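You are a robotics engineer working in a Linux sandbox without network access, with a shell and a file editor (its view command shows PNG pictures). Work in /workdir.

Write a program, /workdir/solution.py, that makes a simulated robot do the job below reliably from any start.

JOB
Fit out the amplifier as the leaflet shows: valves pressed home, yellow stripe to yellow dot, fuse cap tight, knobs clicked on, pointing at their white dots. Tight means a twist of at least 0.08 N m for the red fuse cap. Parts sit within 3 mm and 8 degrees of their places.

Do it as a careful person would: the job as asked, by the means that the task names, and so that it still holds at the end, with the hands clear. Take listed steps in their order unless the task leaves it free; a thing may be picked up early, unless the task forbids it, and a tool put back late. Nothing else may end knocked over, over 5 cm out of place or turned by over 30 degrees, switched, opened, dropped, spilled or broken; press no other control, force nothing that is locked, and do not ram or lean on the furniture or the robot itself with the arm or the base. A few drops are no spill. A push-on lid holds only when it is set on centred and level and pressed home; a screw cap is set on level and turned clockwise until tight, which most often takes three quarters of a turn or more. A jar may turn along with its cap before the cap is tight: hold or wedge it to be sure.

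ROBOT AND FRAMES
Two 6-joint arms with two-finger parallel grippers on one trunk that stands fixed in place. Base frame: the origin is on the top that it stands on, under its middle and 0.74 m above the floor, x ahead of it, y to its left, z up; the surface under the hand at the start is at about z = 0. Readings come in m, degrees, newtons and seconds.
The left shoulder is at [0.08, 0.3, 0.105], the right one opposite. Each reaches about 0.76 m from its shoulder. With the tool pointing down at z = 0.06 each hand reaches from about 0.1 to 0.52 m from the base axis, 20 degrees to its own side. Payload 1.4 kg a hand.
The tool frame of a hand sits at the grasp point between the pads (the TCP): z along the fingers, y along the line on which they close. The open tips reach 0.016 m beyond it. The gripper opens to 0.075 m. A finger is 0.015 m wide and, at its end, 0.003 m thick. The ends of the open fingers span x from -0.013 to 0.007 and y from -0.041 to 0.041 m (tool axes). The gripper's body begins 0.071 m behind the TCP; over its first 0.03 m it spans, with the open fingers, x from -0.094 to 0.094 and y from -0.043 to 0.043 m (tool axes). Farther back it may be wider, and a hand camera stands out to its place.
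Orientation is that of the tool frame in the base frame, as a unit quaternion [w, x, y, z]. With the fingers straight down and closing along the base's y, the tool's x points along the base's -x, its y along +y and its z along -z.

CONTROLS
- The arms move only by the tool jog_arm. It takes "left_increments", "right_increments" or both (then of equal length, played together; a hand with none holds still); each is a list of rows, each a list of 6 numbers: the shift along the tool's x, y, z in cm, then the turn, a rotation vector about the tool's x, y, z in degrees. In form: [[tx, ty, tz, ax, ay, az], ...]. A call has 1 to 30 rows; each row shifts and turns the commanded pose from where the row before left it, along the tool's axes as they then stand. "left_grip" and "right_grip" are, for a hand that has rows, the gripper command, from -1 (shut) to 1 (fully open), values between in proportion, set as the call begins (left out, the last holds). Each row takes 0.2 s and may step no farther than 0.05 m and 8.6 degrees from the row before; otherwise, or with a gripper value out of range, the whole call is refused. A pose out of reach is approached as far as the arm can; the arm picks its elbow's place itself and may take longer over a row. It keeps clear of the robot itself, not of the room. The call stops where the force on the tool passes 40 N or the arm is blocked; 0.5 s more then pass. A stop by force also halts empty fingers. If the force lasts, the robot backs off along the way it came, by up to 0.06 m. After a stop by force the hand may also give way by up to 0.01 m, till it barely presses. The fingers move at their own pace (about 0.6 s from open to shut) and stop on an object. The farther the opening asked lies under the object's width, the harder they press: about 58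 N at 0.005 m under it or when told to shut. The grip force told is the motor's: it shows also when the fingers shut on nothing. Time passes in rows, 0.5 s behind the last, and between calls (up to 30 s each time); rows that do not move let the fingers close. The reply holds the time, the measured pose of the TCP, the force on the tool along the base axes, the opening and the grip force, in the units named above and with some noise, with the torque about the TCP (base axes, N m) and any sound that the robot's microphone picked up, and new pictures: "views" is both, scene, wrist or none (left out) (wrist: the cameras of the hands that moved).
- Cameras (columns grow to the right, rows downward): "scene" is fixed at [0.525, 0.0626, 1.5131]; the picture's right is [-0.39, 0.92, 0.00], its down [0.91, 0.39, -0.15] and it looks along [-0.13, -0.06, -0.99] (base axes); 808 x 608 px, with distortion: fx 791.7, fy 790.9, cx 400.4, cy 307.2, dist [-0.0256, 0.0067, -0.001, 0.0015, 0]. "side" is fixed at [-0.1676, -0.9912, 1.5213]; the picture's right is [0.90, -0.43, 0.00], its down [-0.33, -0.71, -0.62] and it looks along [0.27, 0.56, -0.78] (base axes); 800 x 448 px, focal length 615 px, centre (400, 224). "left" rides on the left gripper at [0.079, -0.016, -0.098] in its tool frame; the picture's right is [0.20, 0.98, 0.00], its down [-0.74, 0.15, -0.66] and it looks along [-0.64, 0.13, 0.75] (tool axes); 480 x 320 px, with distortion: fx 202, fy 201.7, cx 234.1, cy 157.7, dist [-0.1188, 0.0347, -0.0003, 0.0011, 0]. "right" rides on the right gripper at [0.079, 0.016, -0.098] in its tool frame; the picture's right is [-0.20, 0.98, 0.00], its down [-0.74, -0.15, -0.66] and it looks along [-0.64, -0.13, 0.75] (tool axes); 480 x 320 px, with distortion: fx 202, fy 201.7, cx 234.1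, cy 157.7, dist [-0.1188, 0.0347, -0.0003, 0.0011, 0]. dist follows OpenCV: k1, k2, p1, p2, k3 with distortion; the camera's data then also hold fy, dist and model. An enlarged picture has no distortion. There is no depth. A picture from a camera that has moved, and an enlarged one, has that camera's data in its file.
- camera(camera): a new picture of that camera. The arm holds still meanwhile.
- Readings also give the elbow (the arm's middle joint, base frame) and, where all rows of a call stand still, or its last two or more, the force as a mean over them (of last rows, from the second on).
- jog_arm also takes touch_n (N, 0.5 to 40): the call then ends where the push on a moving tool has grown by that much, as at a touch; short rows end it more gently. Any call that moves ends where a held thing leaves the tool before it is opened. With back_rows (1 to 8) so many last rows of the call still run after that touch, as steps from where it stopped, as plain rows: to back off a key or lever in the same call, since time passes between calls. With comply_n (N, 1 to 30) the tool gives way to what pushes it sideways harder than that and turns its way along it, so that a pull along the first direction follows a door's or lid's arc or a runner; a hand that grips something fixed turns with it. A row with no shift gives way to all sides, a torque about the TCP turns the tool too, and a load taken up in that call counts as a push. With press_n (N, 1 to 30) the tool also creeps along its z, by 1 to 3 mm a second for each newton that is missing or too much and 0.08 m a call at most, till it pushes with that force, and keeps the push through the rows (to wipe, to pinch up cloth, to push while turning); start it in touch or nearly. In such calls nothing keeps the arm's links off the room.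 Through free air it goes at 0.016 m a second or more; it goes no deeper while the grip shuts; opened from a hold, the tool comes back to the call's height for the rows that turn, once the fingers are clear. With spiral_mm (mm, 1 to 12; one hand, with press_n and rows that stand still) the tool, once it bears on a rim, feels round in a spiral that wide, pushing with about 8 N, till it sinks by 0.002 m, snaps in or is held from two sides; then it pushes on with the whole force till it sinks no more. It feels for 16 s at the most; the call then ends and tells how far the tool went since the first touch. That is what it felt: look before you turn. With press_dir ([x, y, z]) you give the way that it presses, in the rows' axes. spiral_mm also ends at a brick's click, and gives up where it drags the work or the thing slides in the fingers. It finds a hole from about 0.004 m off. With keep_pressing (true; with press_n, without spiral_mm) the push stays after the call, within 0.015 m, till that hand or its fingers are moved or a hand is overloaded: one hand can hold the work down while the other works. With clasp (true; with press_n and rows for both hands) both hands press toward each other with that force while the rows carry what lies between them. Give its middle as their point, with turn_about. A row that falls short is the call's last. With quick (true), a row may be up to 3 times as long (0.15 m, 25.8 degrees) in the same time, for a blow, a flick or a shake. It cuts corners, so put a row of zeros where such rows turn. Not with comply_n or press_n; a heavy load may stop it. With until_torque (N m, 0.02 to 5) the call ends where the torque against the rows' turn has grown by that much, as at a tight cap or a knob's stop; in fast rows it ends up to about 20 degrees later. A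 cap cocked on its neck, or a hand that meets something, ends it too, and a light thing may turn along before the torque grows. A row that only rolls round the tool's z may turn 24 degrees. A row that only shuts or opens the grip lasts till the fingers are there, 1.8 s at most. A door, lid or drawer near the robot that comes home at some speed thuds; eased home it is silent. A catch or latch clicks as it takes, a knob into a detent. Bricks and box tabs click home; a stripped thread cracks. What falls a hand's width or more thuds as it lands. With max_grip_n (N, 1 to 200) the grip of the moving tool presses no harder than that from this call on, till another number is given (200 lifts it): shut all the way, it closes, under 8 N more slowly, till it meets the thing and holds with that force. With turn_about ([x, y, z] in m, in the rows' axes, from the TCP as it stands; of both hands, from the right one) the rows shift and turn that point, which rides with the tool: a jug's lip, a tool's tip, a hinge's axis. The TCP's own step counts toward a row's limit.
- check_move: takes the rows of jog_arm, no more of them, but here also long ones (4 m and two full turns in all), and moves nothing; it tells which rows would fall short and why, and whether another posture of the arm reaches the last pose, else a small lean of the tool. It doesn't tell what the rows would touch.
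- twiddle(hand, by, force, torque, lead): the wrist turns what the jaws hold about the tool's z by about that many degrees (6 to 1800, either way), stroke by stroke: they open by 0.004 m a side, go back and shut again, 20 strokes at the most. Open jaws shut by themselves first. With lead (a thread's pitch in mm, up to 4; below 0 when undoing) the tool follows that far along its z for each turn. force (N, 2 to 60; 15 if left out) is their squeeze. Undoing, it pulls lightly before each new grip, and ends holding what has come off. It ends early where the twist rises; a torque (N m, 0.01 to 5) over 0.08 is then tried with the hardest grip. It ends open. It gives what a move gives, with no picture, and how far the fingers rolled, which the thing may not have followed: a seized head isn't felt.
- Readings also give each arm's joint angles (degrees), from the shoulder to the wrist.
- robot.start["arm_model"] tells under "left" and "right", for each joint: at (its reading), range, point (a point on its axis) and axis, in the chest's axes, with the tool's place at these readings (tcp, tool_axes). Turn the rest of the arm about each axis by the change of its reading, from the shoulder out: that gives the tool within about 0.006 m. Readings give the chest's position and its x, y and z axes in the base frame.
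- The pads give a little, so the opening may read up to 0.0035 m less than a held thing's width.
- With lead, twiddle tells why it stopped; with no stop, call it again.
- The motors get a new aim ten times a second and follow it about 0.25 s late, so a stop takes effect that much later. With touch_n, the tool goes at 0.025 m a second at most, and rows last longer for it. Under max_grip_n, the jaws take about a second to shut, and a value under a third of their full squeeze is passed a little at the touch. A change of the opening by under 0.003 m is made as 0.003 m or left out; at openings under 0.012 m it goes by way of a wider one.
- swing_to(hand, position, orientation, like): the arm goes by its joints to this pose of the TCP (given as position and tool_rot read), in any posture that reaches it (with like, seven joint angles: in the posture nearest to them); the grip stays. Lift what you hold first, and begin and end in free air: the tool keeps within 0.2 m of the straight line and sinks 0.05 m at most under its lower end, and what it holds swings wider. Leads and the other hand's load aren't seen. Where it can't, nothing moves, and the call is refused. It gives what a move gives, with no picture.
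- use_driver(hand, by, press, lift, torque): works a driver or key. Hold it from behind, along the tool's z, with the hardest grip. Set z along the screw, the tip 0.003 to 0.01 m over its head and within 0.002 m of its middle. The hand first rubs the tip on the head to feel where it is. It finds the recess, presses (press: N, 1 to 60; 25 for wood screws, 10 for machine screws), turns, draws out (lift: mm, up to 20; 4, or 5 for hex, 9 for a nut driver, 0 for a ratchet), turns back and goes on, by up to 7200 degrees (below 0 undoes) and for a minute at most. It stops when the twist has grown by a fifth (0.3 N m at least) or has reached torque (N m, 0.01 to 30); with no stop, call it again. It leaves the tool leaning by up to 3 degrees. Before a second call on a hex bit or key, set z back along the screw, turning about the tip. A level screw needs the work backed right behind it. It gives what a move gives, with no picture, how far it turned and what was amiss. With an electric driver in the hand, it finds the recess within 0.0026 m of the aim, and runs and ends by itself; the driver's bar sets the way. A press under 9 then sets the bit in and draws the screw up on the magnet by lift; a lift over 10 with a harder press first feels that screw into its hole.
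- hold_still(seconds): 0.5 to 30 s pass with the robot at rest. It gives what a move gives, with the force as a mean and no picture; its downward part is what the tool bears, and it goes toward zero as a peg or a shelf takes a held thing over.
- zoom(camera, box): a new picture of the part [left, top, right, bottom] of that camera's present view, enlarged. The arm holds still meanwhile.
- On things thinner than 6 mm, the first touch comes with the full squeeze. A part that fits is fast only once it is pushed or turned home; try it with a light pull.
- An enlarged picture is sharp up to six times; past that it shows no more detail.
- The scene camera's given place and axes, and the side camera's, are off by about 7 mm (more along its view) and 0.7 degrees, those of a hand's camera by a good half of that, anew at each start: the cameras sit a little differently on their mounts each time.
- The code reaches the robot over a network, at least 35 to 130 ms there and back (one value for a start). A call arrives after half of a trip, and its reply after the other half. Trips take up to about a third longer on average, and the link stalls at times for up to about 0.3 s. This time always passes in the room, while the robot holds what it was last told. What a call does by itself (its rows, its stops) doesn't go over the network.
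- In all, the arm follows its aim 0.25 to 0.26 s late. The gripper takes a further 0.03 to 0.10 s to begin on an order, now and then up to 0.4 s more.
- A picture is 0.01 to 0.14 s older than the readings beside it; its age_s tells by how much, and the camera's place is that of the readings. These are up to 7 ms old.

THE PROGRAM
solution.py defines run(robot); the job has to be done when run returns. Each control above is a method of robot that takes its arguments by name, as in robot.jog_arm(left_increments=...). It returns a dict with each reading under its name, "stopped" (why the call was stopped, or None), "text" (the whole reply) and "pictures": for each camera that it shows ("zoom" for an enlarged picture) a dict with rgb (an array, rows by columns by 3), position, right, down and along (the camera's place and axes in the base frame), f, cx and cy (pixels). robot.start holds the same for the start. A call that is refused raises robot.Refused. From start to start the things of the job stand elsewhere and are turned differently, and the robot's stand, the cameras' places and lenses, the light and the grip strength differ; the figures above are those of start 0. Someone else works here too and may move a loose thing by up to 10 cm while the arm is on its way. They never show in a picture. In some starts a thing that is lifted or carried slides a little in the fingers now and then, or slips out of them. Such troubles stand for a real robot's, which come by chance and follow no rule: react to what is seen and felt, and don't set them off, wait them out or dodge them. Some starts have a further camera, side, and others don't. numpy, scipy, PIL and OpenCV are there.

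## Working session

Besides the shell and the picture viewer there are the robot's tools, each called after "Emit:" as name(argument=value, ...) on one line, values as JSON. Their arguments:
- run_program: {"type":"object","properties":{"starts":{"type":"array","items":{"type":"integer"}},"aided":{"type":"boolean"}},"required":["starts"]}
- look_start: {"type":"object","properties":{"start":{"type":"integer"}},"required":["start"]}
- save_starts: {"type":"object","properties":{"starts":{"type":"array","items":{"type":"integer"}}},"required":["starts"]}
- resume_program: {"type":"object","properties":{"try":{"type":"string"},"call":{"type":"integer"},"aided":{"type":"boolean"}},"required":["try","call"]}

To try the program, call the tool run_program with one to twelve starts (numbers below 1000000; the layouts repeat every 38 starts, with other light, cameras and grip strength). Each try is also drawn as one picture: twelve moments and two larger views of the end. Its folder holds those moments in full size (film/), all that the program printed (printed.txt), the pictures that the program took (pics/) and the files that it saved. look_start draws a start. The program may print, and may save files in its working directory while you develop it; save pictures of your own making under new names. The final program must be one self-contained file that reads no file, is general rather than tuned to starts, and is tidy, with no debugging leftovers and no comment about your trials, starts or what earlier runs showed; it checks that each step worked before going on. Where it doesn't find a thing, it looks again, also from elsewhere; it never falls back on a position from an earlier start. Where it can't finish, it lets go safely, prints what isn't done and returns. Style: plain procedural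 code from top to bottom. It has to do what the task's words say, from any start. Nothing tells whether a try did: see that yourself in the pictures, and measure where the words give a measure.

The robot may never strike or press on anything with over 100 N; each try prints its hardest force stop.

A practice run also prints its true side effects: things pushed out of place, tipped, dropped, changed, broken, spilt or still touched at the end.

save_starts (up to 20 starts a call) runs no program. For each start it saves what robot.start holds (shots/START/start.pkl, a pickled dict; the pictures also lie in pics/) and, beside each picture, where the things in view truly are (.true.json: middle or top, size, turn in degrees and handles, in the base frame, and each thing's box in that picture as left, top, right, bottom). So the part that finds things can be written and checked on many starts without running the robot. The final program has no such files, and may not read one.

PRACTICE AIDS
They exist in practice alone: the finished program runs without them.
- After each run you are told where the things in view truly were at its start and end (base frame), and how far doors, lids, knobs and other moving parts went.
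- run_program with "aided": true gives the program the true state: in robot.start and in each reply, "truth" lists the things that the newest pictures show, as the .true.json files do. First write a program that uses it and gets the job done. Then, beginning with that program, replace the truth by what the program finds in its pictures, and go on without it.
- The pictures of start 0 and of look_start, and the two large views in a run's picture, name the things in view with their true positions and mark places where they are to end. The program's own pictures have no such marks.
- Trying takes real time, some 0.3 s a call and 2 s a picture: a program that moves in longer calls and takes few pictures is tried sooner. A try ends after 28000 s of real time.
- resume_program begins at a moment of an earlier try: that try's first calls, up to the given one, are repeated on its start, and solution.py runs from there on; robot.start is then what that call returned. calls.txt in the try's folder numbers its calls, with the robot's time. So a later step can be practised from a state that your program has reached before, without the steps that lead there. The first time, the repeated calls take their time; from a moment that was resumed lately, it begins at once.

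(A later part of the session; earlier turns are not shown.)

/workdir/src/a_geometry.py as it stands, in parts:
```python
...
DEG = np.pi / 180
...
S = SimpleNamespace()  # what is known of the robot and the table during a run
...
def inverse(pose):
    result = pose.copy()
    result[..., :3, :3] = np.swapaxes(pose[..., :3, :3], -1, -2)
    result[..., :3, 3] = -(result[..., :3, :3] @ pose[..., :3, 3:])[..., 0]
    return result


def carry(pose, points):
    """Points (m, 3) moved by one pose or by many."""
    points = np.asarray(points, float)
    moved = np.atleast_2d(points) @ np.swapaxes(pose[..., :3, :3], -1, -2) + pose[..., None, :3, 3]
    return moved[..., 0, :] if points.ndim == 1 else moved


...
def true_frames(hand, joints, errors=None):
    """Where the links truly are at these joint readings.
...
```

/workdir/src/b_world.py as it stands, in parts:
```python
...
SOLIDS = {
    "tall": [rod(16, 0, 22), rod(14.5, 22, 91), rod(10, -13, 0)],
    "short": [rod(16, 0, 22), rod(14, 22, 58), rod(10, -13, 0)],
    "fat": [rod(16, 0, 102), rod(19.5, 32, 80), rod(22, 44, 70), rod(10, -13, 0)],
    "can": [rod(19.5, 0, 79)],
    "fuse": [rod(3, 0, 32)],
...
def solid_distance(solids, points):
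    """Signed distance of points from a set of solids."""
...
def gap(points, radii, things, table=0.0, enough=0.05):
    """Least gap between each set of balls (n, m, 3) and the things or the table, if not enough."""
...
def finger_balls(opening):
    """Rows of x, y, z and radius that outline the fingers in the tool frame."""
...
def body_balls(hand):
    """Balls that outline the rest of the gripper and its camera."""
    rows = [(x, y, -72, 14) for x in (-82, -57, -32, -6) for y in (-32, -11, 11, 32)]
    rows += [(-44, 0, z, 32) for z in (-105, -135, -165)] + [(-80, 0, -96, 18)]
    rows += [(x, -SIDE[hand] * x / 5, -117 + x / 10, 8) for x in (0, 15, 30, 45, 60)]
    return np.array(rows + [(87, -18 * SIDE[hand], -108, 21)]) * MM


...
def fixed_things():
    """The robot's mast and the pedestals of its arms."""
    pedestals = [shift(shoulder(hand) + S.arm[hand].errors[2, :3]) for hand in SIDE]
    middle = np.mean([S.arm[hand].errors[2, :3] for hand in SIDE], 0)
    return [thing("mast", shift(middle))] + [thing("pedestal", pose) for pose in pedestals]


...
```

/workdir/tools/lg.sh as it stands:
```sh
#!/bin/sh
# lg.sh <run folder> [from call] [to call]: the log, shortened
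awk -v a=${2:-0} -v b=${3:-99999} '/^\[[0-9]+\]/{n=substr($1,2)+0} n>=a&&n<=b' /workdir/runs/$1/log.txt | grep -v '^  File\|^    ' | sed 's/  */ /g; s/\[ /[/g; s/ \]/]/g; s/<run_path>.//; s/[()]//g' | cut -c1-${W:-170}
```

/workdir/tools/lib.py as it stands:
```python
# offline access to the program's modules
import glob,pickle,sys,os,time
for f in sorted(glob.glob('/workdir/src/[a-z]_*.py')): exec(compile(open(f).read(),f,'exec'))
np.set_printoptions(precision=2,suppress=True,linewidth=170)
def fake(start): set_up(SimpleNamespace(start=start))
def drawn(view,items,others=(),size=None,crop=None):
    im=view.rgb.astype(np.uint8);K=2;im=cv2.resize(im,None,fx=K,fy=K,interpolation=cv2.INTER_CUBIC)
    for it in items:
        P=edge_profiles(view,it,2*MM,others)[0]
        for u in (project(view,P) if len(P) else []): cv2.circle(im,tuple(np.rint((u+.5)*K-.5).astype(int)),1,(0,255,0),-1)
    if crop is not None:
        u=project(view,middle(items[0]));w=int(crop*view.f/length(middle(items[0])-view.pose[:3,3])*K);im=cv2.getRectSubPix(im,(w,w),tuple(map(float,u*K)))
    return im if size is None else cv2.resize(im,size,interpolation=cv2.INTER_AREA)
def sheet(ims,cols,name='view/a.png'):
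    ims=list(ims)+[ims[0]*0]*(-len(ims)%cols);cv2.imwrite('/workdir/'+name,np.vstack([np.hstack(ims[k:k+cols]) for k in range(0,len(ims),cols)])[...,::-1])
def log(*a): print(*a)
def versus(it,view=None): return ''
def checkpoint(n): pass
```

View /workdir/runs/028_start38/film.png

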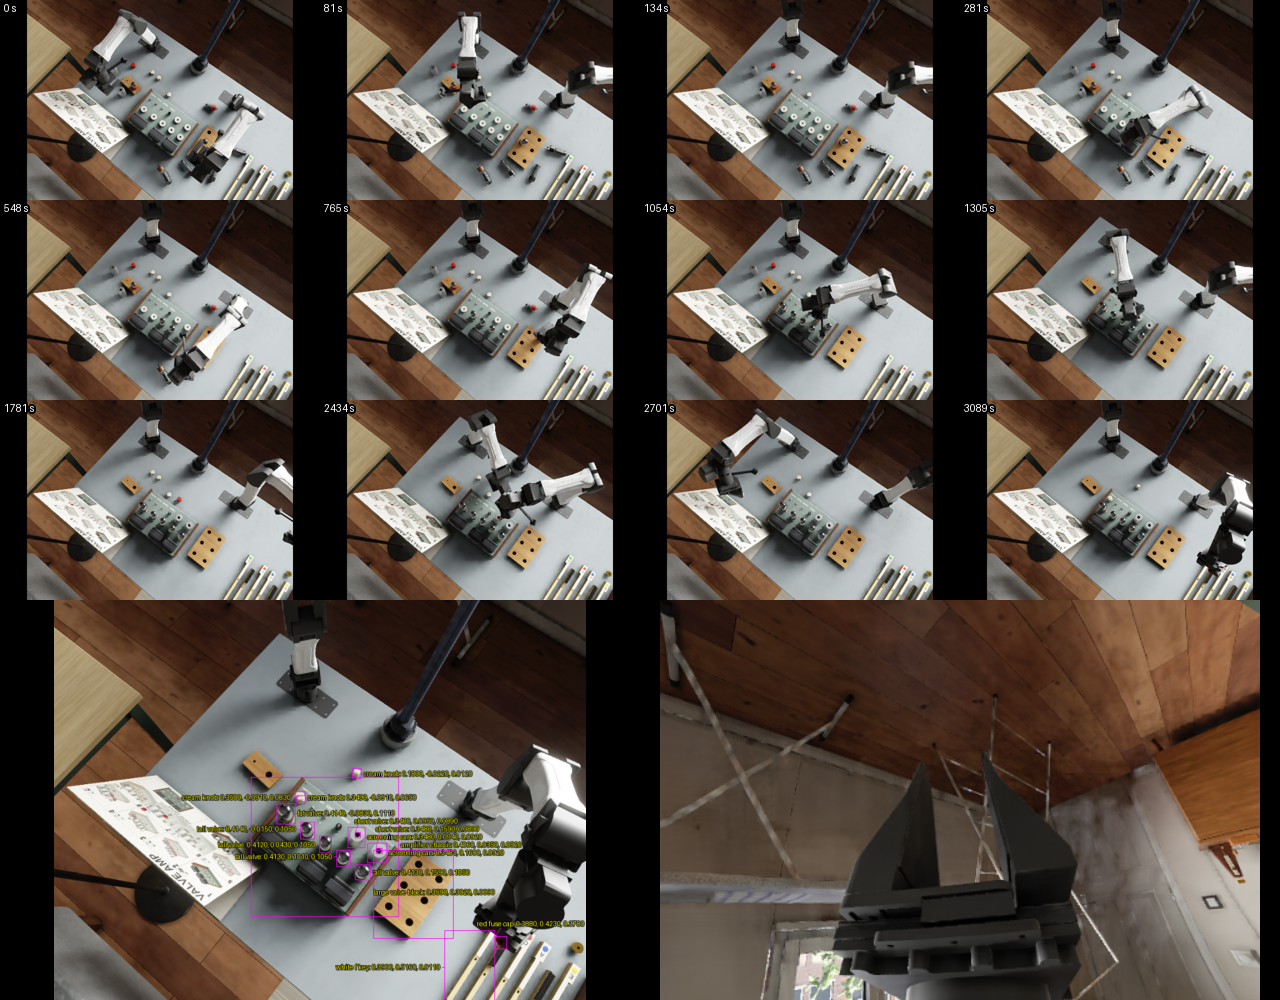

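```bash
cd /workdir && grep END runs/028_start3[89]/log.txt | cut -c1-250; ls -la --time-style=full-iso runs/028_start38/ | grep -v ck_ | head -20; ls -la --time-style=full-iso runs/028_start38/ck_96.pkl runs/028_start38/ck_9*.pkl runs/028_start38/ck_763.pkl; tools/lg.sh 028_start38 792 | grep -v '\] *tap\|\] *sink\|\] *spin\|\] *felt\|relaxed\|\] hold\|shut at\|inspect\| block ' | cut -c1-160 | head -70
```

```text
runs/028_start38/log.txt:[2044] END t 3088.70 cpu 209.38 {'jog_arm': (1476, 2986), 'zoom': (567, 285), 'swing_to': (1, 1)}
runs/028_start39/log.txt:[1465] END t 2156.90 cpu 574.24 {'jog_arm': (923, 1199), 'zoom': (542, 434)}
total 295096
drwxr-xr-x  5 agent agent    4096 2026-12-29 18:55:55.735689650 +0000 .
drwxr-xr-x 58 agent agent    4096 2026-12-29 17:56:58.519540456 +0000 ..
-rw-r--r--  1 agent agent   41464 1970-01-01 00:00:00.000000000 +0000 calls.txt
drwxr-xr-x  2 agent agent    4096 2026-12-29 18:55:54.951689617 +0000 film
-rw-r--r--  1 agent agent 1568796 1970-01-01 00:00:00.000000000 +0000 film.png
-rw-r--r--  1 agent agent   45743 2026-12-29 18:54:54.595687071 +0000 log.txt
drwxr-xr-x  2 agent agent   36864 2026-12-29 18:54:47.271161864 +0000 pics
-rw-r--r--  1 agent agent      49 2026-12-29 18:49:06.539672391 +0000 printed.txt
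-rw-r--r--  1 agent agent  101934 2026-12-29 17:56:58.524823565 +0000 solution.py
drwxr-xr-x  2 agent agent    4096 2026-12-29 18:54:47.355686766 +0000 v
-rw-r--r-- 1 agent agent 5933756 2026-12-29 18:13:10.739110276 +0000 runs/028_start38/ck_763.pkl
-rw-r--r-- 1 agent agent 5933270 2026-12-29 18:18:26.783594793 +0000 runs/028_start38/ck_909.pkl
-rw-r--r-- 1 agent agent 5933262 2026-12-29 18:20:50.139600839 +0000 runs/028_start38/ck_972.pkl
[792] seated 0.68 [0. 0.5 -0.2 -0. 0. 0.] False | err [0. 0.5 -0.2] lean 0/0
[792] === leg cap right cost 0.4 at [23.9 -30.1 1.3] lean 0 tilt 20 h 21 open 40 t 1212
[795] reach cap right 0.76 [0.6 0.4 0.] | err [-1.4 0.5 0.] lean 0/0
[806] put cap [348.1 51.2 67.] lean 0 tilt 19
[838] SETBACK the fuse cap does not go in
[840] put cap [240. 40. 0.] lean 0 tilt 21
[854] scan scene ca74 missing []
[856] === leg cap left cost 0.1 at [23.6 3.6 1.3] lean 0 tilt 0 h 21 open 40 t 1335
[859] reach cap left 0.74 [0.2 0.3 0.] | err [-0.8 -0.8 0.] lean 0/0
[876] put cap [348.1 51.2 67.] lean 0 tilt 1
[909] SETBACK the fuse cap does not go in
[911] put cap [240. 40. 0.] lean 0 tilt 0
[927] scan scene ca74 missing []
[930] === leg cap left cost 0.1 at [23.1 3.7 1.3] lean 0 tilt 0 h 21 open 40 t 1456
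[933] reach cap left 0.74 [0.4 0.7 -0.] | err [-0.1 -0. 0.] lean 0/0
[943] put cap [348.1 51.2 67.] lean 0 tilt 1
[972] SETBACK the fuse cap does not go in
[974] put cap [240. 40. 0.] lean 0 tilt 1
[989] scan scene ca74 missing []
[991] === leg cap left cost 0.1 at [23.7 3.8 1.3] lean 0 tilt 0 h 21 open 40 t 1566
[994] reach cap left 0.76 [0.1 0.9 0.] | err [-0.7 0.2 0.] lean 0/0
[1004] put cap [348.1 51.2 67.] lean 0 tilt 1
[1033] SETBACK the fuse cap does not go in
[1035] put cap [240. 40. 0.] lean 0 tilt 1
[1053] scan scene ca74 missing []
[1056] === leg cap left cost 0.1 at [23.8 4. 1.3] lean 0 tilt 0 h 21 open 40 t 1682
[1059] reach cap left 0.76 [-0.1 0.3 -0.] | err [-0.6 -0.5 -0.] lean 0/0
[1067] put cap [348.1 51.2 67.] lean 0 tilt 1
[1096] SETBACK the fuse cap does not go in
[1098] put cap [240. 40. 0.] lean 0 tilt 1
[1113] scan scene ca74 missing []
[1115] === leg cap left cost 0.1 at [23.8 4. 1.3] lean 0 tilt 0 h 21 open 40 t 1791
[1118] reach cap left 0.76 [0.5 0.7 -0.] | err [-0.2 -0.5 -0.] lean 0/0
[1133] put cap [348.1 51.2 67.] lean 0 tilt 1
[1168] SETBACK the fuse cap does not go in
[1170] put cap [240. 40. 0.] lean 0 tilt 1
[1185] scan scene ca74 missing []
[1187] === leg cap left cost 0.1 at [23.8 4. 1.3] lean 0 tilt 0 h 21 open 40 t 1909
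[1190] reach cap left 0.75 [0.6 1.1 -0.] | err [-0.8 -0.2 -0.] lean 0/0
[1202] put cap [348.1 51.2 67.] lean 0 tilt 1
[1232] SETBACK the fuse cap does not go in
[1234] put cap [240. 40. 0.] lean 0 tilt 1
[1252] scan scene ca74 missing []
[1255] === leg cap left cost 0.1 at [23.8 3.9 1.3] lean 0 tilt 0 h 21 open 40 t 2025
[1258] reach cap left 0.75 [0.4 1. -0.] | err [-0.4 0.2 -0.] lean 0/0
[1269] put cap [348.1 51.2 67.] lean 0 tilt 1
[1303] SETBACK the fuse cap does not go in
[1305] put cap [240. 40. 0.] lean 0 tilt 1
[1318] scan scene ca74 missing []
[1320] === leg cap left cost 0.1 at [23.8 4. 1.3] lean 0 tilt 0 h 21 open 40 t 2140
[1323] reach cap left 0.75 [0.4 0.6 0.] | err [-0.3 0. -0.] lean 0/0
[1333] put cap [348.1 51.2 67.] lean 0 tilt 0
[1370] SETBACK the fuse cap does not go in
[1372] put cap [240. 40. 0.] lean 0 tilt 1
[1391] scan scene ca74 missing []
[1394] === leg cap left cost 0.1 at [23.8 4. 1.3] lean 0 tilt 0 h 21 open 40 t 2262
[1397] reach cap left 0.75 [0. 0.3 -0.] | err [-1. -0.2 -0.] lean 0/0
[1408] put cap [348.1 51.2 67.] lean 0 tilt 1
[1442] SETBACK the fuse cap does not go in
[1444] === leg knob right cost 2.4 at [20.3 -18.3 0.9] lean 0 tilt 10 h 14 open 38 t 2353
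[1449] reach knob right 0.69 [-2. -1. -0.] | err [-2.8 -1.1 -0.] lean 0/0 spin 4
[1458] put knob [160. -80. 0.] lean 0 tilt 11
[1460] SETBACK a pose is out of the right arm's reach
[1461] put cap [240. 40. 0.] lean 0 tilt 1
[1473] SETBACK the fuse cap does not go down
[1475] put cap [240. 40. 0.] lean 0 tilt 1
[1486] SETBACK the fuse cap does not go down
[1488] put cap [240. 40. 0.] lean 0 tilt 1
[1499] SETBACK the fuse cap does not go down
[1501] put cap [240. 40. 0.] lean 0 tilt 1ls: cannot access 'runs/028_start38/ck_96.pkl': No such file or directory
```

```bash
cd /workdir && tools/lg.sh 028_start39 | grep -v '\] *tap\|\] *sink\|\] *spin\|\] *felt\|relaxed\|\] hold\|shut at\|inspect\| block \|reach\|\] put' | cut -c1-160 | head -70
```

```text
[83] scan scene kn72 kn71 ca71 kn70 ca70 ca65 ta65 sh64 fu60 ta59 ta57 ta74 fa58 missing ['short']
[132] scan scene sh61 missing []
[137] === leg tall left cost 0.0 at [29.2 42.6 6.3] lean 0 tilt 0 h 38 open 43 t 234
[168] seated 0.67 [-0. -0.2 1.4 0. -0. -0.6] True | err [-3.3 0.3 1.4] lean 0/1 spin -1
[168] === leg tall left cost 4.7 at [16.8 56.7 1.6] lean 92 tilt 56 h 55 open 43 t 277
[198] === leg tall left cost 0.0 at [28.6 43. 6.3] lean 0 tilt 0 h 38 open 43 t 324
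[239] seated 0.67 [-0.1 -0.5 0.5 0. -0. 0.] False | err [-2.3 -0.3 0.5] lean 0/1 spin 1
[239] === leg tall left cost 4.2 at [32.2 60.8 1.5] lean 93 tilt 45 h 38 open 43 t 379
[273] === leg tall left cost 0.0 at [28.6 43.1 6.3] lean 0 tilt 0 h 38 open 43 t 426
[305] seated 0.71 [0.5 -0.2 0.4 0. -0. 0.] False | err [-1.8 -0.6 0.4] lean 0/1 spin 1
[305] === leg tall left cost 7.9 at [25.9 56.2 1.5] lean 93 tilt 67 h 13 open 46 t 471
[334] === leg tall left cost 4.6 at [47.9 42.2 1.4] lean 92 tilt 45 h 55 open 43 t 513
[367] === leg tall left cost 0.0 at [28.9 42.7 6.3] lean 0 tilt 0 h 38 open 43 t 560
[404] seated 0.71 [0.1 -0.2 0.5 0. -0. 0.] False | err [-1.4 0.5 0.5] lean 0/1 spin 3
[404] === leg fat left cost 0.1 at [36.1 42.6 6.9] lean 0 tilt 10 h 56 open 58 t 607
[435] seated 0.53 [-1. -0.6 1.1 0. -0. 0.] False | err [-0.9 -0.1 0.6] lean 0/2 spin 5
[435] === leg short left cost 8.6 at [6. 46.7 1.6] lean 95 tilt 90 h 11 open 46 t 649
[459] === leg short left cost 4.6 at [47.6 33.8 1.5] lean 96 tilt 56 h 41 open 42 t 691
[493] === leg short left cost 0.0 at [22. 42.5 4.7] lean 0 tilt 0 h 38 open 42 t 742
[503] SETBACK something is in the fingers' way, 9 mm off
[509] scan scene sh61 missing []
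[511] === leg short left cost 1.5 at [22. 42.5 4.7] lean 0 tilt 32 h 38 open 42 t 767
[521] SETBACK something is in the fingers' way, 17 mm off
[527] scan scene sh61 missing []
[531] === leg short left cost 2.3 at [21.9 42.5 4.7] lean 0 tilt 20 h 38 open 42 t 795
[542] SETBACK something is in the fingers' way, 13 mm off
[548] scan scene sh61 missing []
[552] === leg short left cost 2.5 at [21.8 42.5 4.7] lean 0 tilt 10 h 15 open 46 t 829
[562] SETBACK something is in the fingers' way, 19 mm off
[568] scan scene sh61 missing []
[574] === leg short left cost 3.2 at [22. 42.6 4.7] lean 0 tilt 32 h 38 open 42 t 858
[585] SETBACK something is in the fingers' way, 17 mm off
[591] scan scene sh61 missing []
[595] === leg short left cost 3.3 at [22.1 42.9 4.7] lean 0 tilt 45 h 38 open 42 t 886
[605] SETBACK something is in the fingers' way, 16 mm off
[611] scan scene sh61 missing []
[615] === leg short left cost 3.5 at [22.4 43. 4.7] lean 0 tilt 20 h 15 open 46 t 916
[625] SETBACK something is in the fingers' way, 12 mm off
[631] scan scene sh61 missing []
[635] === leg short left cost 3.6 at [22.2 42.9 4.7] lean 0 tilt 56 h 38 open 42 t 945
[647] SETBACK something is in the fingers' way, 25 mm off
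[651] === leg short left cost 3.9 at [22.4 43. 4.7] lean 0 tilt 20 h 38 open 42 t 970
[662] SETBACK something is in the fingers' way, 14 mm off
[668] scan scene sh61 missing []
[672] === leg short left cost 4.4 at [22.3 42.8 4.7] lean 0 tilt 32 h 15 open 46 t 1000
[682] SETBACK something is in the fingers' way, 16 mm off
[688] scan scene sh61 missing []
[692] === leg short left cost 4.9 at [22.4 42.9 4.7] lean 0 tilt 20 h 42 open 42 t 1029
[703] SETBACK something is in the fingers' way, 16 mm off
[709] scan scene sh61 missing []
[713] === leg short left cost 4.8 at [22.2 42.7 4.7] lean 0 tilt 56 h 38 open 42 t 1058
[723] SETBACK something is in the fingers' way, 20 mm off
[729] scan scene sh61 missing []
[733] === leg short left cost 5.6 at [22.7 42.9 4.7] lean 0 tilt 32 h 38 open 42 t 1084
[743] SETBACK something is in the fingers' way, 15 mm off
[749] scan scene sh61 missing []
[753] === leg short left cost 5.4 at [22.5 42.8 4.7] lean 0 tilt 32 h 38 open 42 t 1113
[763] SETBACK something is in the fingers' way, 22 mm off
[769] scan scene sh61 missing []
[773] === leg short left cost 5.7 at [22.7 43. 4.7] lean 0 tilt 45 h 38 open 42 t 1143
[784] SETBACK something is in the fingers' way, 18 mm off
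[790] scan scene sh61 missing []
[794] === leg short left cost 5.6 at [22.5 42.9 4.7] lean 0 tilt 32 h 38 open 42 t 1174
[804] SETBACK something is in the fingers' way, 10 mm off
[810] scan scene sh61 missing []
[816] === leg short left cost 6.2 at [22.5 42.9 4.7] lean 0 tilt 32 h 15 open 46 t 1208
[826] SETBACK something is in the fingers' way, 18 mm off
[832] scan scene sh61 missing []
[836] === leg short left cost 5.9 at [22.8 42.6 4.7] lean 0 tilt 10 h 15 open 46 t 1239
[846] SETBACK something is in the fingers' way, 13 mm off
```

```bash
cd /workdir && tools/lg.sh 028_start38 792 890 | cut -c1-150 | grep -v 'tap 7' ; tools/lg.sh 028_start38 856 1100 | grep 'tap 7' | awk 'NR%8==1' | cut -c1-100; cat dev/cap1.py | head -60; ls runs | tail -14
```

```text
[792] seated 0.68 [0. 0.5 -0.2 -0. 0. 0.] False | err [0. 0.5 -0.2] lean 0/0
[792] === leg cap right cost 0.4 at [23.9 -30.1 1.3] lean 0 tilt 20 h 21 open 40 t 1212
[795] reach cap right 0.76 [0.6 0.4 0.] | err [-1.4 0.5 0.] lean 0/0
[806] hold 0.79 0.81 apart 1.4 moved [-0.4 -0.1 0.1] [0.1 -1.4 -0.] w 24.0 | err [-1.3 -0.4 0.1] lean 1/0
[806] put cap [348.1 51.2 67.] lean 0 tilt 19
[808] hold 0.73 0.81 apart 2.3 moved [-0.4 -0.2 0.2] [0.2 0.9 -0.1] w 24.0 | err [-1.2 1.6 -1.6] lean 3/2
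[812] tap 17 [0. 0.] [-2.9 -3.7 6.3] [0.3, 0.2, 0.4]
[838] SETBACK the fuse cap does not go in
[840] put cap [240. 40. 0.] lean 0 tilt 21
[842] hold 0.74 0.81 apart 2.2 moved [-0.9 -0.4 0.2] [0.2 -1.6 -0.] w 24.0 | err [0.3 0.9 -1.4] lean 2/1
[845] sink 0 2.50 [-2.1 -2.1 -1.7] [0.2, 0.0, 1.5] 
[854] scan scene ca74 missing []
[856] inspect cap 1 [0.79] 0.79 spun True 0 | err [-0.9 -1.1 -0.] lean 0/0
[856] === leg cap left cost 0.1 at [23.6 3.6 1.3] lean 0 tilt 0 h 21 open 40 t 1335
[859] reach cap left 0.74 [0.2 0.3 0.] | err [-0.8 -0.8 0.] lean 0/0
[876] hold 0.79 0.80 apart 0.8 moved [1.4 -0. -0.] [0.3 0.9 -0.] w 24.3 | err [-0.7 0.2 0.8] lean 1/0
[876] put cap [348.1 51.2 67.] lean 0 tilt 1
[878] hold 0.79 0.81 apart 1.2 moved [1.4 -0. -0.] [0.2 0.4 0.] w 24.3 | err [-0.1 0.6 0.4] lean 0/1
[884] tap 17 [0. 0.] [-4.6 0.9 6.8] [1.0, -0.5, 2.5]
[889] tap 7 [0. 0.] [-0.7 0.4 6.] [0.2, 0.2, 3.3]
[897] tap 7 [-2. 1.5] [-0.9 1. 5.6] [0.0, -0.1, 4.9]
[905] tap 7 [-3. 1.] [-1.4 0.1 5.3] [0.9, -0.1, 2.5]
[956] tap 7 [1.5 -1.] [0.3 -0.3 5.8] [-0.8, 0.2, 2.8]
[964] tap 7 [-2.5 2.] [-0.9 1.5 5.8] [0.6, -0.5, 4.5]
[1013] tap 7 [0. 0.] [-0.8 -0.8 6.1] [-0.6, -0.2, 5.2]
[1021] tap 7 [-1.5 2.] [0.3 0.4 5.7] [0.8, 0.1, 6.0]
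[1029] tap 7 [-2.5 1.5] [-0.7 0.2 5.3] [0.3, -0.8, 6.0]
[1080] tap 7 [2. -0.5] [0.2 0.2 5.9] [-1.4, 0.3, 5.1]
[1088] tap 7 [2.5 -0.5] [1.4 0.8 5.6] [-0.3, -0.5, 5.2]
def held_pose(hand):
    return tool(hand) @ S.arm[hand].hold
def seek(hand, goal, entry, lead, sunk=3*MM, force=4, tries=25):
    arm = S.arm[hand]
    point = carry(arm.hold, lead * UP)
    at = lambda offset, z: shift(np.r_[offset, z]) @ goal @ inverse(arm.hold)
    glide(hand, at([0, 0], entry + 4 * MM)); steer(hand, at([0, 0], entry + 4 * MM), point)
    bias = arm.aim - joints_for(hand, at([0, 0], entry + 4 * MM))[0]
    places = lattice(*[np.arange(-7, 7.1, 0.5) * MM] * 2)
    odds = (1 + (length(places) / (2.5 * MM)) ** 2) ** -2.5
    near = np.exp(-(length(places[:, None] - places) / (1.5 * MM)) ** 4)
    drift, aims = np.zeros(2), []
    for k in range(tries):
        target = places[(near @ odds).argmax()]
        down = bearing(hand, at(target - drift, entry - sunk), point, force) + bias
        over = joints_for(hand, at(target - drift, entry + 4 * MM))[0] + bias
        send(hand, aims + [over, over, down, down], 0.12)
        reached = carry(tool(hand), point) - carry(goal, lead * UP)
        log('  tap', target*1000, reached*1000, S.reply[hand+'_force'])
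        if reached[2] < entry - sunk:
            return reached, bias
        drift += 0.4 * (reached[:2] - target)
        odds *= 1 - 0.8 * np.exp(-(length(places - reached[:2]) / (1.5 * MM)) ** 4)
        aims = [joints_for(hand, at(reached[:2], entry + 5 * MM))[0] + bias]
    return reached, bias
def presses(h,goal,lead,forces,name,twist=0):
    A=S.arm[h];point=carry(A.hold,lead*UP);t=carry(tool(h),point);g=goal.copy();g[:3,3]=t-lead*UP;T=g@inverse(A.hold)
    for F in forces:
        try: send(h,[bearing(h,T,point,F)]*3,.15)
        except Setback as e: log(str(e)[:90])
        show('F=%g'%F,h,goal)
        if F in forces[1::2]:truth_near(h,name,goal[:3,3])
    send(h,[A.joints]*2,.2);ease(h);show('eased',h,goal);in_hand(h);show('eased',h,goal);truth_near(h,name,goal[:3,3])
def let_go(h,w,name,goal):
    A=S.arm[h];set_jaws(h,w);A.held.pose=tool(h)@A.hold;A.held=None;glide(h,lifted(tool(h),.03));truth_near(h,name,goal[:3,3])
def run(robot):
    restore(robot,'runs/020_start3/ck_capon.pkl');h='right';A=S.arm[h];C=S.chassis.pose;S.calls=495
    goal=C@shift(HOLDER-[0,0,.007]);P=tool(h)@A.hold
    base=shift(P[:3,3]);G=inverse(base)@tool(h);point=A.hold[:3,3]
    take_in(robot.start);set_jaws(h,.036);ease(h);base[2,3]=.0635;tight=0
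    for stroke in range(12):
        set_jaws(h,.034);send(h,[joints_for(h,base@turn(2,a*DEG)@G)[0] for a in(-10,10,30,50,70,70)],.7);steer(h,base@turn(2,70*DEG)@G)
        set_jaws(h,0,(8,15,30,200,200)[tight]);send(h,[A.aim]*2);row=[];top=0
        for a in (60,50,40,30,20,10,0,-10):
            T=base@turn(2,a*DEG)@G
            try: send(h,[bearing(h,T,point,2)]*2,.5)
            except Setback as e: log(str(e)[:90])
            got=wrap(heading(tool(h))-heading(T))/DEG
            top=max(top,got);row.append('%.2f/%.1f%s'%(S.reply[h+'_torque'][2],got,S.reply.get('heard','')))
        log(stroke,' '.join(row),'z %.1f'%((tool(h)@A.hold)[2,3]*1000),S.reply[h+'_grasp_force']);truth_near(h,'cap',goal[:3,3])
        if tight or top>1.6:tight+=1
        if tight==5:break
    set_jaws(h,.04);glide(h,lifted(tool(h),.04));truth_near(h,'cap',goal[:3,3])
024_start43
024_start44
024_start45
024_start46
024_start47
024_start48
024_start49
025_start38
025_start39
026_start39
027_start38
027_start39
028_start38
028_start39
```

```bash
cd /workdir && tools/lg.sh 028_start39 435 525 | cut -c1-170; sed -n 494,504p runs/028_start39/calls.txt | cut -c1-300; ls runs/028_start39/film; tools/lg.sh 028_start39 850 | grep -v 'fingers. way\|scan scene sh\|leg short\|inspect\|reach short'| cut -c1-170 | head -40
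```

```text
[435] seated 0.53 [-1. -0.6 1.1 0. -0. 0.] False | err [-0.9 -0.1 0.6] lean 0/2 spin 5
[435] === leg short left cost 8.6 at [6. 46.7 1.6] lean 95 tilt 90 h 11 open 46 t 649
[439] reach short left 0.72 [-0.7 0. -0.] | err [-3.9 -3. 0.8] lean 95/96
[446] hold 0.80 0.80 apart 0.7 moved [0.4 0.6 0.1] [-0.2 0.4 -0.4] w 31.0 | err [-3.8 -3.4 1.3] lean 95/95
[446] put short [494.4 315.1 19.2] lean 97 tilt 90
[449] hold 0.78 0.78 apart 0.6 moved [0.4 0.5 -0.] [-0.2 0.1 -0.2] w 30.7 | err [-3.1 2.1 0.8] lean 97/98
[452] sink 0 2.50 [-0.9 -1.1 -0.] [0.7, -0.5, 3.3] 
[459] inspect short 2 [0.66] 0.66 spun False 0.27 | err [-1.8 3.1 -0.2] lean 96/96
[459] === leg short left cost 4.6 at [47.6 33.8 1.5] lean 96 tilt 56 h 41 open 42 t 691
[463] reach short left 0.72 [-0.7 -1.3 0.] | err [-2.6 1.8 -0.2] lean 96/96
[475] hold 0.65 0.61 apart 3.1 moved [-0.6 0.8 -0.1] [-0.4 -0.6 -0.3] w 25.0 | err [-2.9 2.5 0.2] lean 96/95
[475] put short [221.5 425.3 18.] lean 0 tilt 57
[478] hold 0.63 0.62 apart 2.7 moved [-1. 0.4 0.4] [-0.1 -0.4 0.] w 25.0 | err [-3.3 0.2 1.1] lean 1/0 spin 27
[479] block 0.70 [-0. 0.4 -0.] | err [-3.1 -0.1 -0.] lean 0/0
[485] tap 14 [0. 0.] [-4. -1.3 1.9] [0.5, 0.2, 2.2]
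[486] sink 0 2.50 [-0.3 0.6 1.4] [-0.2, -0.6, 2.8] 
[493] inspect short 2 [0.28, 0.59, 0.33] 0.59 spun True 0.90 | err [-2.8 -0.9 -0.5] lean 0/0 spin 3
[493] === leg short left cost 0.0 at [22. 42.5 4.7] lean 0 tilt 0 h 38 open 42 t 742
[496] reach short left 0.67 [-0. 0.4 0.] | err [-2.8 -0.6 -0.5] lean 0/0 spin 3
[503] SETBACK something is in the fingers' way, 9 mm off
[509] scan scene sh61 missing []
[511] inspect short 1 [0.32, 0.68, 0.41] 0.68 spun True 0.86 | err [-2.8 -0.7 -0.5] lean 0/0 spin 3
[511] === leg short left cost 1.5 at [22. 42.5 4.7] lean 0 tilt 32 h 38 open 42 t 767
[514] reach short left 0.70 [-0.1 0.2 0.] | err [-2.8 -0.5 -0.5] lean 0/0 spin 3
[521] SETBACK something is in the fingers' way, 17 mm off
494 745.6 s jog_arm
495 746.4 s jog_arm
496 746.4 s zoom
497 747.9 s jog_arm
498 748.6 s jog_arm
499 749.4 s jog_arm
500 750.1 s jog_arm
501 750.9 s jog_arm
502 751.6 s jog_arm
503 752.4 s jog_arm
504 753.8 s jog_arm
00_0s.png
01_46s.png
02_105s.png
03_234s.png
04_360s.png
05_569s.png
06_786s.png
07_977s.png
08_1204s.png
09_1652s.png
10_2033s.png
11_2394s.png
[852] === leg can left cost 0.4 at [6.6 13.9 4.] lean 0 tilt 20 h 52 open 53 t 1261
[855] reach can left 0.72 [0.3 -0.5 0.] | err [-1.6 -2.1 -0.5] lean 0/0
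[869] scan scene ca71 missing []
[872] === leg can left cost 0.5 at [6.6 13.9 4.] lean 0 tilt 20 h 67 open 53 t 1295
[877] reach can left 0.64 [1.2 -1.3 0.] | err [-0.2 -2.8 -0.5] lean 0/0
[889] scan scene ca71 missing []
[891] === leg can left cost 1.7 at [6.8 13.8 4.] lean 0 tilt 32 h 67 open 53 t 1333
[896] reach can left 0.69 [-0.5 -0.6 0.] | err [-1.6 -3.1 -0.5] lean 0/0
[910] scan scene ca71 missing []
[912] === leg can left cost 1.9 at [6.7 13.8 4.] lean 0 tilt 32 h 52 open 53 t 1375
[916] reach can left 0.64 [-0. 1. -0.] | err [-1.2 -1.6 -0.5] lean 0/0
[929] scan scene ca71 missing []
[932] === leg can left cost 2.1 at [6.7 13.8 4.] lean 0 tilt 20 h 52 open 53 t 1414
[938] reach can left 0.68 [0.2 0.8 0.] | err [-1.5 -1.3 -0.5] lean 0/0
[952] scan scene ca71 missing []
[955] === leg can left cost 2.6 at [6.7 13.9 4.] lean 0 tilt 32 h 52 open 53 t 1456
[961] reach can left 0.76 [1.9 -0.9 0.] | err [0.1 -2. -0.5] lean 0/0
[974] scan scene ca71 missing []
[977] === leg can left cost 3.0 at [6.7 14. 4.] lean 0 tilt 32 h 67 open 53 t 1512
[982] reach can left 0.74 [-0.3 -0.8 0.] | err [-1.5 -1.7 -0.5] lean 0/0
[995] scan scene ca71 missing []
[997] === leg can left cost 3.5 at [6.8 13.9 4.] lean 0 tilt 45 h 52 open 53 t 1550
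[1002] reach can left 0.64 [-2.4 -0.7 0.] | err [-3.2 -2.7 -0.5] lean 0/0
[1016] scan scene ca71 missing []
[1018] === leg can left cost 3.8 at [6.7 13.8 4.] lean 0 tilt 45 h 67 open 53 t 1592
[1023] reach can left 0.59 [-1. 2.5 -0.] | err [-2.6 -0.4 -0.5] lean 0/0
[1037] scan scene ca71 missing []
[1040] === leg can left cost 4.6 at [6.8 13.9 4.] lean 0 tilt 45 h 67 open 53 t 1633
[1046] reach can left 0.00 [0. 0. 0.] | err [-1.6 -1.9 -0.5] lean 0/0
[1046] SETBACK the screening can is not where it was
[1052] === leg can right cost 3.5 at [6.7 13.9 4.] lean 0 tilt 56 h 67 open 53 t 1668
[1055] reach can right 0.33 [0.3 -0.6 0.] | err [-2.3 -2.4 -0.5] lean 0/0
[1064] hold 0.63 0.64 apart 0.3 moved [-0.3 -0.3 0.4] [0. -0.4 0.1] w 37.0 | err [-2. -2.6 0.6] lean 0/0
[1064] put can [245.7 253.8 52.] lean 0 tilt 56
[1066] hold 0.74 0.74 apart 0.3 moved [-0.6 -0.5 0.7] [0.1 -0.8 -0.1] w 37.0 | err [-1.1 -0.7 1.] lean 0/1
[1074] tap 72 [0. 0.] [-7.4 -16.8 37.2] [0.1, 0.6, 0.2]
[1082] tap 35 [0. 0.] [-4.9 -10.3 14.6] [0.1, -1.0, 1.6]
[1090] tap 14 [0. 0.] [-0.8 -0.3 12.5] [0.1, 0.4, 4.1]
[1091] tap 14 [0.5 0.5] [0. 0.8 12.4] [-0.9, -0.3, 3.8]
[1092] tap 14 [1. -1.] [-0.3 -1. 12.3] [-0.2, 0.2, 4.9]
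```

```bash
cd /workdir && export OMP_NUM_THREADS=1 OPENBLAS_NUM_THREADS=1 && cat > /tmp/q.py <<'E'
exec(open('/workdir/tools/lib.py').read())
fs=sorted(glob.glob('runs/028_start39/ck_*.pkl'),key=lambda f:int(f.split('_')[-1][:-4]))
for f in fs[:22]:
    d=pickle.load(open(f,'rb'));a=d['arm']['left']
    print(f.split('_')[-1],np.round(a.aim/DEG),np.round((a.joints-a.aim)/DEG,1))
d=pickle.load(open('runs/028_start39/ck_503.pkl','rb'));print(d['reply']['text'])
E
python3 /tmp/q.py; grep '!!' runs/028_start39/log.txt | head
```

```text
67.pkl [125. -15.  10.  75.   0.   0.] [ 0.2  0.3 -0.2  0.2  0.   0.3]
137.pkl [108. -25.  28.  81. -10. -30.] [ 0.2  0.2 -0.1  0.1  0.1 -0.1]
168.pkl [-7. -7.  8. 78.  1. 72.] [ 0.2  0.1  0.1 -0.  -0.1  0.4]
192.pkl [ 72.  12.  31.  70. -50. -57.] [-0.  -0.   0.3 -0.2 -0.5  0.2]
239.pkl [-20. -10.  12.  77.   1.  89.] [ 0.2 -0.   0.1 -0.   0.   0.4]
269.pkl [ 65.  14.  22.  73. -38. -58.] [ 0.   0.1 -0.1 -0.  -0.5 -0.1]
305.pkl [-30.  -4.   5.  77.   0.  69.] [-0.   0.1 -0.   0.2  0.1  0.2]
330.pkl [ 29.  38. -13.  63. -27. -92.] [ 0.1  0.2  0.  -0.1  0.  -0. ]
363.pkl [ 66.  14.  22.  74. -41. -56.] [-0.2  0.2 -0.4  0.2 -0.4 -0.1]
404.pkl [-38.   4.  -3.  77.  -1.  61.] [ 0.2  0.3 -0.2  0.3 -0.1  0.4]
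435.pkl [-41.  10. -14.  76.  -7.  38.] [ 0.   0.1 -0.1  0.1  0.1 -0.1]
455.pkl [  1.  42. -31.  74.  -8.  62.] [-0.2  0.6 -1.1  0.7  0.  -0.2]
489.pkl [106. -17.  64.  62. -54. -63.] [-10.   -3.9   5.  -14.   -2.4 -16.4]
503.pkl [28. -7. 26. 73. -1. 45.] [-2.3  4.3 -1.3 -3.4 -0.6 -1.6]
521.pkl [ 58. -12.  28.  80. -32. 106.] [-4.7  2.4  1.1 -5.9 -1.  -4.7]
542.pkl [23.  4. 17. 78.  7. 19.] [-3.7  3.6 -1.  -3.   1.2 -0.9]
562.pkl [ 59. -17.  33.  73. -12. -83.] [-6.   2.2  1.2 -4.8  0.6 -3.1]
585.pkl [ 64.   7.  18.  80. -23. -26.] [-5.4  2.2  0.1 -3.8 -0.2 -2.7]
605.pkl [  9. -47.  54.  53.  33. -45.] [-2.6  3.6  2.7 -7.3  0.7  1.4]
625.pkl [18.  4. 18. 76. 11. 27.] [-3.3  3.8 -1.3 -3.   0.7 -0.6]
647.pkl [ 80. -42.  58.  53. -57.  69.] [ -9.8  -1.2   3.3 -12.7   3.5 -11.4]
662.pkl [  28.   -9.   26.   81.   17. -108.] [-4.1  3.7 -1.9 -2.1  1.  -1.5]
t: 752.4
left_position: [0.2467, 0.4189, 0.0929]
left_tool_rot: [-0.001, 0.149, 0.989, -0.015]
left_force: [1.0, 0.5, -0.7]
left_torque: [-0.03, 0.01, 0.0]
left_grip_width: 0.042
left_grasp_force: 0.0
left_joint angles: [-25.7, -2.8, 0.0, 114.7, 69.2, 88.7, -42.7]
left_elbow: [0.066, 0.303, 0.3691]
right_position: [-0.0728, -0.4874, 0.2014]
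right_tool_rot: [0.081, 0.874, 0.454, -0.153]
right_force: [-0.1, 0.4, -0.8]
right_torque: [-0.02, 0.01, -0.02]
right_grip_width: 0.0
right_grasp_force: 11.0
right_joint angles: [-125.5, -15.2, 0.0, 99.9, 75.4, 89.6, -0.3]
right_elbow: [0.0889, -0.2599, 0.3599]
left joints allow a turn about the tool's z of: [70.0, -170.0]
chest position: [-0.0, 0.0001, 0.105]
chest axes: [[1.0, 0.0, 0.0], [0.0, 1.0, 0.0], [0.0, 0.0, 1.0]]
```

```bash
cd /workdir && export OMP_NUM_THREADS=1 OPENBLAS_NUM_THREADS=1 && cat > /tmp/q.py <<'E'
exec(open('/workdir/tools/lib.py').read())
d=pickle.load(open('runs/028_start39/ck_489.pkl','rb'));print(d['reply']['text']);print([k for k in d['reply']])
vars(S).update(d);a=S.arm['left']
for q in (a.aim,a.joints):
    fr=true_frames('left',q);b=np.vstack([finger_balls(.036),body_balls('left')]);P=carry(fr[6],b[:,:3])
    print(q/DEG,fr[6][:3,3],fr[6][:3,2])
    for kind,f in (('upper arm',fr[1]),('forearm',fr[2])):
        own=solid_distance(SOLIDS[kind],carry(inverse(f),P))-b[:,3];print(kind,own.min()*1000,b[own.argmin()]*1000)
    print('fixed',gap(P[None],b[:,3],fixed_things(),-1,.2))
fs=sorted(glob.glob('runs/028_start38/ck_*.pkl'),key=lambda f:int(f.split('_')[-1][:-4]))
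for f in fs:
    d=pickle.load(open(f,'rb'))
    for h,a in d['arm'].items():
        if np.abs(a.joints-a.aim).max()>2*DEG:print(f.split('_')[-1],h,np.round(a.aim/DEG),np.round((a.joints-a.aim)/DEG,1))
E
python3 /tmp/q.py | head -60; sed -n 484,490p runs/028_start39/calls.txt; tools/lg.sh 028_start38 1444 1480 | cut -c1-150
```

```text
t: 732.2
left_position: [0.2106, 0.426, 0.0813]
left_tool_rot: [-0.019, 0.878, -0.009, 0.478]
left_force: [0.1, -0.1, 0.6]
left_torque: [0.03, 0.03, 0.0]
left_grip_width: 0.036
left_grasp_force: 0.1
left_joint angles: [-95.9, -21.0, 0.0, 159.5, 48.0, 33.1, 79.3]
left_elbow: [0.0682, 0.226, 0.351]
left hand out of reach, approached as far as the arm can: row 6 (row 6: the arm would meet the robot's body; short by 0.004 m and 0.0 degrees)
right_position: [-0.0728, -0.4874, 0.2014]
right_tool_rot: [0.081, 0.874, 0.454, -0.153]
right_force: [0.5, 0.5, -0.3]
right_torque: [0.0, -0.01, 0.01]
right_grip_width: 0.0
right_grasp_force: 10.5
right_joint angles: [-125.5, -15.2, 0.0, 99.9, 75.4, 89.6, -0.3]
right_elbow: [0.0889, -0.2599, 0.3599]
left joints allow a turn about the tool's z of: [100.0, 0.0]
chest position: [-0.0, 0.0001, 0.105]
chest axes: [[1.0, 0.0, 0.0], [0.0, 1.0, 0.0], [0.0, 0.0, 1.0]]
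['stopped', 'text', 't', 'left_position', 'left_tool_rot', 'left_force', 'left_torque', 'left_grip_width', 'left_grasp_force', 'left_joint angles', 'left_elbow', 'left hand out of reach, approached as far as the arm can', 'right_position', 'right_tool_rot', 'right_force', 'right_torque', 'right_grip_width', 'right_grasp_force', 'right_joint angles', 'right_elbow', "left joints allow a turn about the tool's z of", 'chest position', 'chest axes', 'truth', 'pictures']
[105.98 -17.24  64.48  62.31 -54.48 -62.83] [0.18 0.42 0.09] [ 0.83 -0.   -0.55]
upper arm 14.711106983915148 [-57.  32. -72.  14.]
forearm 39.251542241654846 [ -44.    0. -165.   32.]
fixed [0.03]
[ 95.99 -21.09  69.46  48.27 -56.92 -79.23] [0.2  0.42 0.08] [ 0.83 -0.01 -0.55]
upper arm 27.21957398198723 [ -44.    0. -105.   32.]
forearm 49.77323541201543 [ -44.    0. -165.   32.]
fixed [0.03]
635.pkl left [ 57. -15.  48.  69. -58. 102.] [ 0.8 -0.8 -0.2  2.4 -0.3  1.7]
1460.pkl left [125. -15.  10.  75.   0.   0.] [-0.7 -0.6  2.1 -1.3  0.6 -0.6]
1473.pkl left [-65.  18.  19.  58.   1.  76.] [ 27.  -24.9  -2.2  -4.3  -7.5 -22.6]
1486.pkl left [-65.  18.  20.  57.   1.  76.] [ 26.4 -25.   -2.6  -3.8  -7.2 -23.1]
1499.pkl left [-65.  18.  20.  57.   1.  76.] [ 26.6 -24.6  -2.9  -3.5  -7.4 -22.8]
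1512.pkl left [-65.  18.  19.  58.   1.  76.] [ 26.6 -25.   -2.5  -4.   -7.5 -23. ]
1525.pkl left [-65.  18.  20.  57.   1.  76.] [ 26.5 -25.2  -2.1  -4.2  -7.5 -22.8]
1538.pkl left [-65.  18.  20.  57.   1.  76.] [ 26.5 -25.2  -2.2  -4.   -7.5 -23.1]
1551.pkl left [-65.  18.  20.  57.   1.  76.] [ 26.6 -24.9  -2.7  -3.6  -7.5 -22.8]
1564.pkl left [-65.  18.  19.  58.   1.  76.] [ 26.7 -25.2  -2.3  -3.8  -7.5 -22.6]
1577.pkl left [-65.  18.  19.  58.   1.  76.] [ 26.7 -25.   -2.5  -3.6  -7.5 -22.5]
1816.pkl left [125. -15.  10.  75.   0.   0.] [ 21.4  52.7 -81.9 -22.8 -55.6  52.8]
1820.pkl left [-64.  15.  15.  60.  -1.  74.] [180.5  50.1 -85.3  24.5 -20.1  34.9]
1823.pkl left [-63.  15.  14.  60.  -2.  75.] [180.   49.9 -85.3  24.3 -19.3  34.7]
1826.pkl left [-64.  15.  14.  60.  -1.  74.] [180.3  46.4 -77.1  19.8 -19.6  34.7]
1829.pkl left [-65.  16.  14.  61.   1.  73.] [180.6  44.9 -75.3  17.7 -19.7  34.9]
1832.pkl left [-64.  15.  14.  60.  -1.  74.] [180.   46.6 -78.6  20.4 -19.3  34.6]
1835.pkl left [-64.  15.  14.  60.   0.  74.] [180.3  44.9 -74.4  17.6 -19.6  34.8]
1838.pkl left [-64.  16.  14.  61.   0.  74.] [180.3  46.2 -78.1  19.4 -19.2  34.8]
1841.pkl left [-64.  15.  14.  60.  -1.  74.] [180.   46.6 -78.   20.  -19.4  34.8]
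1844.pkl left [-71.  22.   5.  59.  -1.  16.] [181.6  36.4 -66.1  16.8 -20.   35.2]
2044.pkl left [125. -15.  10.  75.   0.   0.] [-113.7   24.1  -59.5   12.5   13.9   28.2]
484 724.6 s jog_arm
485 727.0 s jog_arm
486 728.5 s jog_arm
487 729.5 s jog_arm
488 730.4 s jog_arm
489 732.2 s jog_arm
490 737.1 s jog_arm
[1444] inspect cap 1 [0.39] 0.46 spun True 0 | err [95. -73.8 -60.3] lean 1/41
[1444] === leg knob right cost 2.4 at [20.3 -18.3 0.9] lean 0 tilt 10 h 14 open 38 t 2353
[1449] reach knob right 0.69 [-2. -1. -0.] | err [-2.8 -1.1 -0.] lean 0/0 spin 4
[1458] hold 0.66 0.67 apart 0.7 moved [-0.5 0.1 -0.1] [0. -0.5 0.] w 22.4 | err [-2.3 -0.8 0.] lean 0/0 spin 4
[1458] spin 1.08 177.21
[1458] put knob [160. -80. 0.] lean 0 tilt 11
[1460] hold 0.68 0.67 apart 0.5 moved [-0.5 0.1 -0.1] [0. -0.5 0.] w 22.4 | err [-2.7 0.2 0.2] lean 0/0 spin -178
[1460] spin 0.84 -179.82
[1460] SETBACK a pose is out of the right arm's reach
[1461] put cap [240. 40. 0.] lean 0 tilt 1
[1464] hold 0.77 0.78 apart 0.9 moved [2. 0.1 -0.] [0. 0.9 -0.] w 24.0 | err [-0.1 -1.1 -0.2] lean 25/25
[1473] sink 0 2.50 [95.8 75.8 128.9] [0.1, 0.7, 1.4] 
[1473] SETBACK the fuse cap does not go down
[1475] put cap [240. 40. 0.] lean 0 tilt 1
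[1477] hold 0.78 0.79 apart 1.0 moved [2. 0.1 -0.] [0.2 0.8 -0.] w 24.0 | err [0.4 -0.3 -0.6] lean 32/31
```

```bash
cd /workdir && grep -i -B3 -A22 'cap' runs/020_start3/log.txt | cut -c1-190 | head -70; ls runs/02[0-3]*/ -d; cat dev/ins5.py | tail -22 | cut -c1-220
```

```text
[220] eased off [-0.1  0.2 -0.7] rot [ 1.2 -1.7 -0.1] F [0.7, -1.1, 0.6] T [-0.32, 0.24, -0.04] w 23.0 g 51 
[221]   truth ([0.381, -0.024, 0.065], -41.0, 2, [0.055, 0.074])
[224]   truth ([0.381, -0.024, 0.065], -41.0, 0, [0.056, 0.074])
[224] ===== cap
[224] grip 250 0 room 12.4 clear 8
[227] refit [-1.62 -2.99  0.14] 0.82
[235] gripped  F [-0.2, 0.1, 1.4] T [0.0, 0.06, 0.0] w 23.7 g 51 
[236] lifted  F [-0.5, -0.3, -0.8] T [0.04, 0.0, -0.02] w 23.7 g 51 
[237] hand base moved [ 1.31 -0.82  0.46] turn [ 0.2   1.53 -0.01] 0.85
[239] hand base moved [ 0.09  0.01 -0.02] turn [-0.15  0.07  0.  ] 0.85
[240]   truth ([0.292, -0.036, 0.116], -42.0, 1, [0.102, 0.129])
[240] checkpoint cap t 283.7
[243]   tap [0. 0.] [ 0.09 -0.71  4.14] [0.7, -2.5, 2.4]
[244]   truth ([0.293, -0.034, 0.08], -42.0, 0, [0.067, 0.093])
[245] F=3 off [-0.5 -0.7  4. ] rot [0.  0.3 0. ] F [-1.3, -0.1, 2.7] T [-0.26, 0.09, -0.02] w 23.7 g 52 
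[246] F=6 off [-0.7 -1.2  3.6] rot [-0.2  0.  -0.1] F [1.0, 1.1, 6.9] T [-0.38, 0.25, -0.03] w 23.7 g 51 
[247]   truth ([0.292, -0.034, 0.08], -42.0, 0, [0.067, 0.093])
[249] eased off [-0.1 -0.2  4.6] rot [ 0.1  0.1 -0.1] F [0.3, 0.5, -1.0] T [-0.24, 0.19, 0.02] w 23.7 g 51 
[250] hand base moved [ 0.64  0.06 -0.13] turn [-0.12  1.48  0.01] 0.85
[250] eased off [0.2 0.4 4.7] rot [ 1.4 -0.6 -0.1] F [0.3, 0.5, -1.0] T [-0.24, 0.19, 0.02] w 23.7 g 51 
[251]   truth ([0.292, -0.034, 0.08], -42.0, 0, [0.067, 0.093])
[251] checkpoint capon t 292.4
runs/020_start3/
runs/021_start3/
runs/022_start3/
runs/023_start3/
        if F in forces[1::2]:truth_near(h,name,goal[:3,3])
    send(h,[A.joints]*2,.2);ease(h);show('eased',h,goal);in_hand(h);show('eased',h,goal);truth_near(h,name,goal[:3,3])
def let_go(h,w,name,goal):
    A=S.arm[h];set_jaws(h,w);A.held.pose=tool(h)@A.hold;A.held=None;glide(h,lifted(tool(h),.03));truth_near(h,name,goal[:3,3])
def run(robot):
    restore3(robot);S.calls=146;h='right';A=S.arm[h];C=S.chassis.pose;take_in(robot.start);ease(h)
    cap=thing('cap',shift([.357,-.323,0]));knob=thing('knob',shift([.229,-.236,0])@turn(2,-81*DEG));can=thing('can',shift([.351,-.24,0]));can2=thing('can',shift([.175,-.302,0]))
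    S.things+=[cap,knob,can,can2,thing('small block',shift([.426,-.295,0])@turn(2,-9*DEG)),thing('knob',shift([.294,-.247,0])),thing('knob',shift([.168,-.187,0]))]
    def job(item,goal,tilts,height,depth,w,force,entry,name,spin):
        S.things.remove(item)
        log('=====',name)
        goal=goal@turn(2,heading(item.pose)-heading(goal)+spin*DEG)
        G=best_grip(h,[item.pose,goal],tilts,height,depth)
        fetch(h,item,G,w,force,.09 if name=='can' else .04);in_hand(h)
        travel(h,joints_for(h,lifted(goal,entry+(.03 if name=='cap' else .015))@inverse(A.hold))[0],.01);in_hand(h);truth_near(h,name,goal[:3,3]);checkpoint(name)
        seek(h,goal,entry,0.,tries=12);truth_near(h,name,goal[:3,3]);return goal
    g=job(can,C@shift(SOCKETS[6]-[0,0,.014]),[0,10,20,-10,-20,30],.066,0.,.06,10,.014,'can',0)
    presses(h,g,0.,(3,6,10,14),'can');let_go(h,.055,'can',g)
    g=job(knob,C@shift(SHAFTS[1]-[0,0,.012]),[0,10,20,-10,-20],.012,.009,.044,200,.012,'knob',40)
    presses(h,g,0.,(3,6,10,14,18,22,26),'knob');let_go(h,.036,'knob',g)
    g=job(cap,C@shift(HOLDER-[0,0,.012]),[0,10,20,-10,-20],.019,.009,.044,200,.012,'cap',60)
    presses(h,g,0.,(3,6),'cap');checkpoint('capon')
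```

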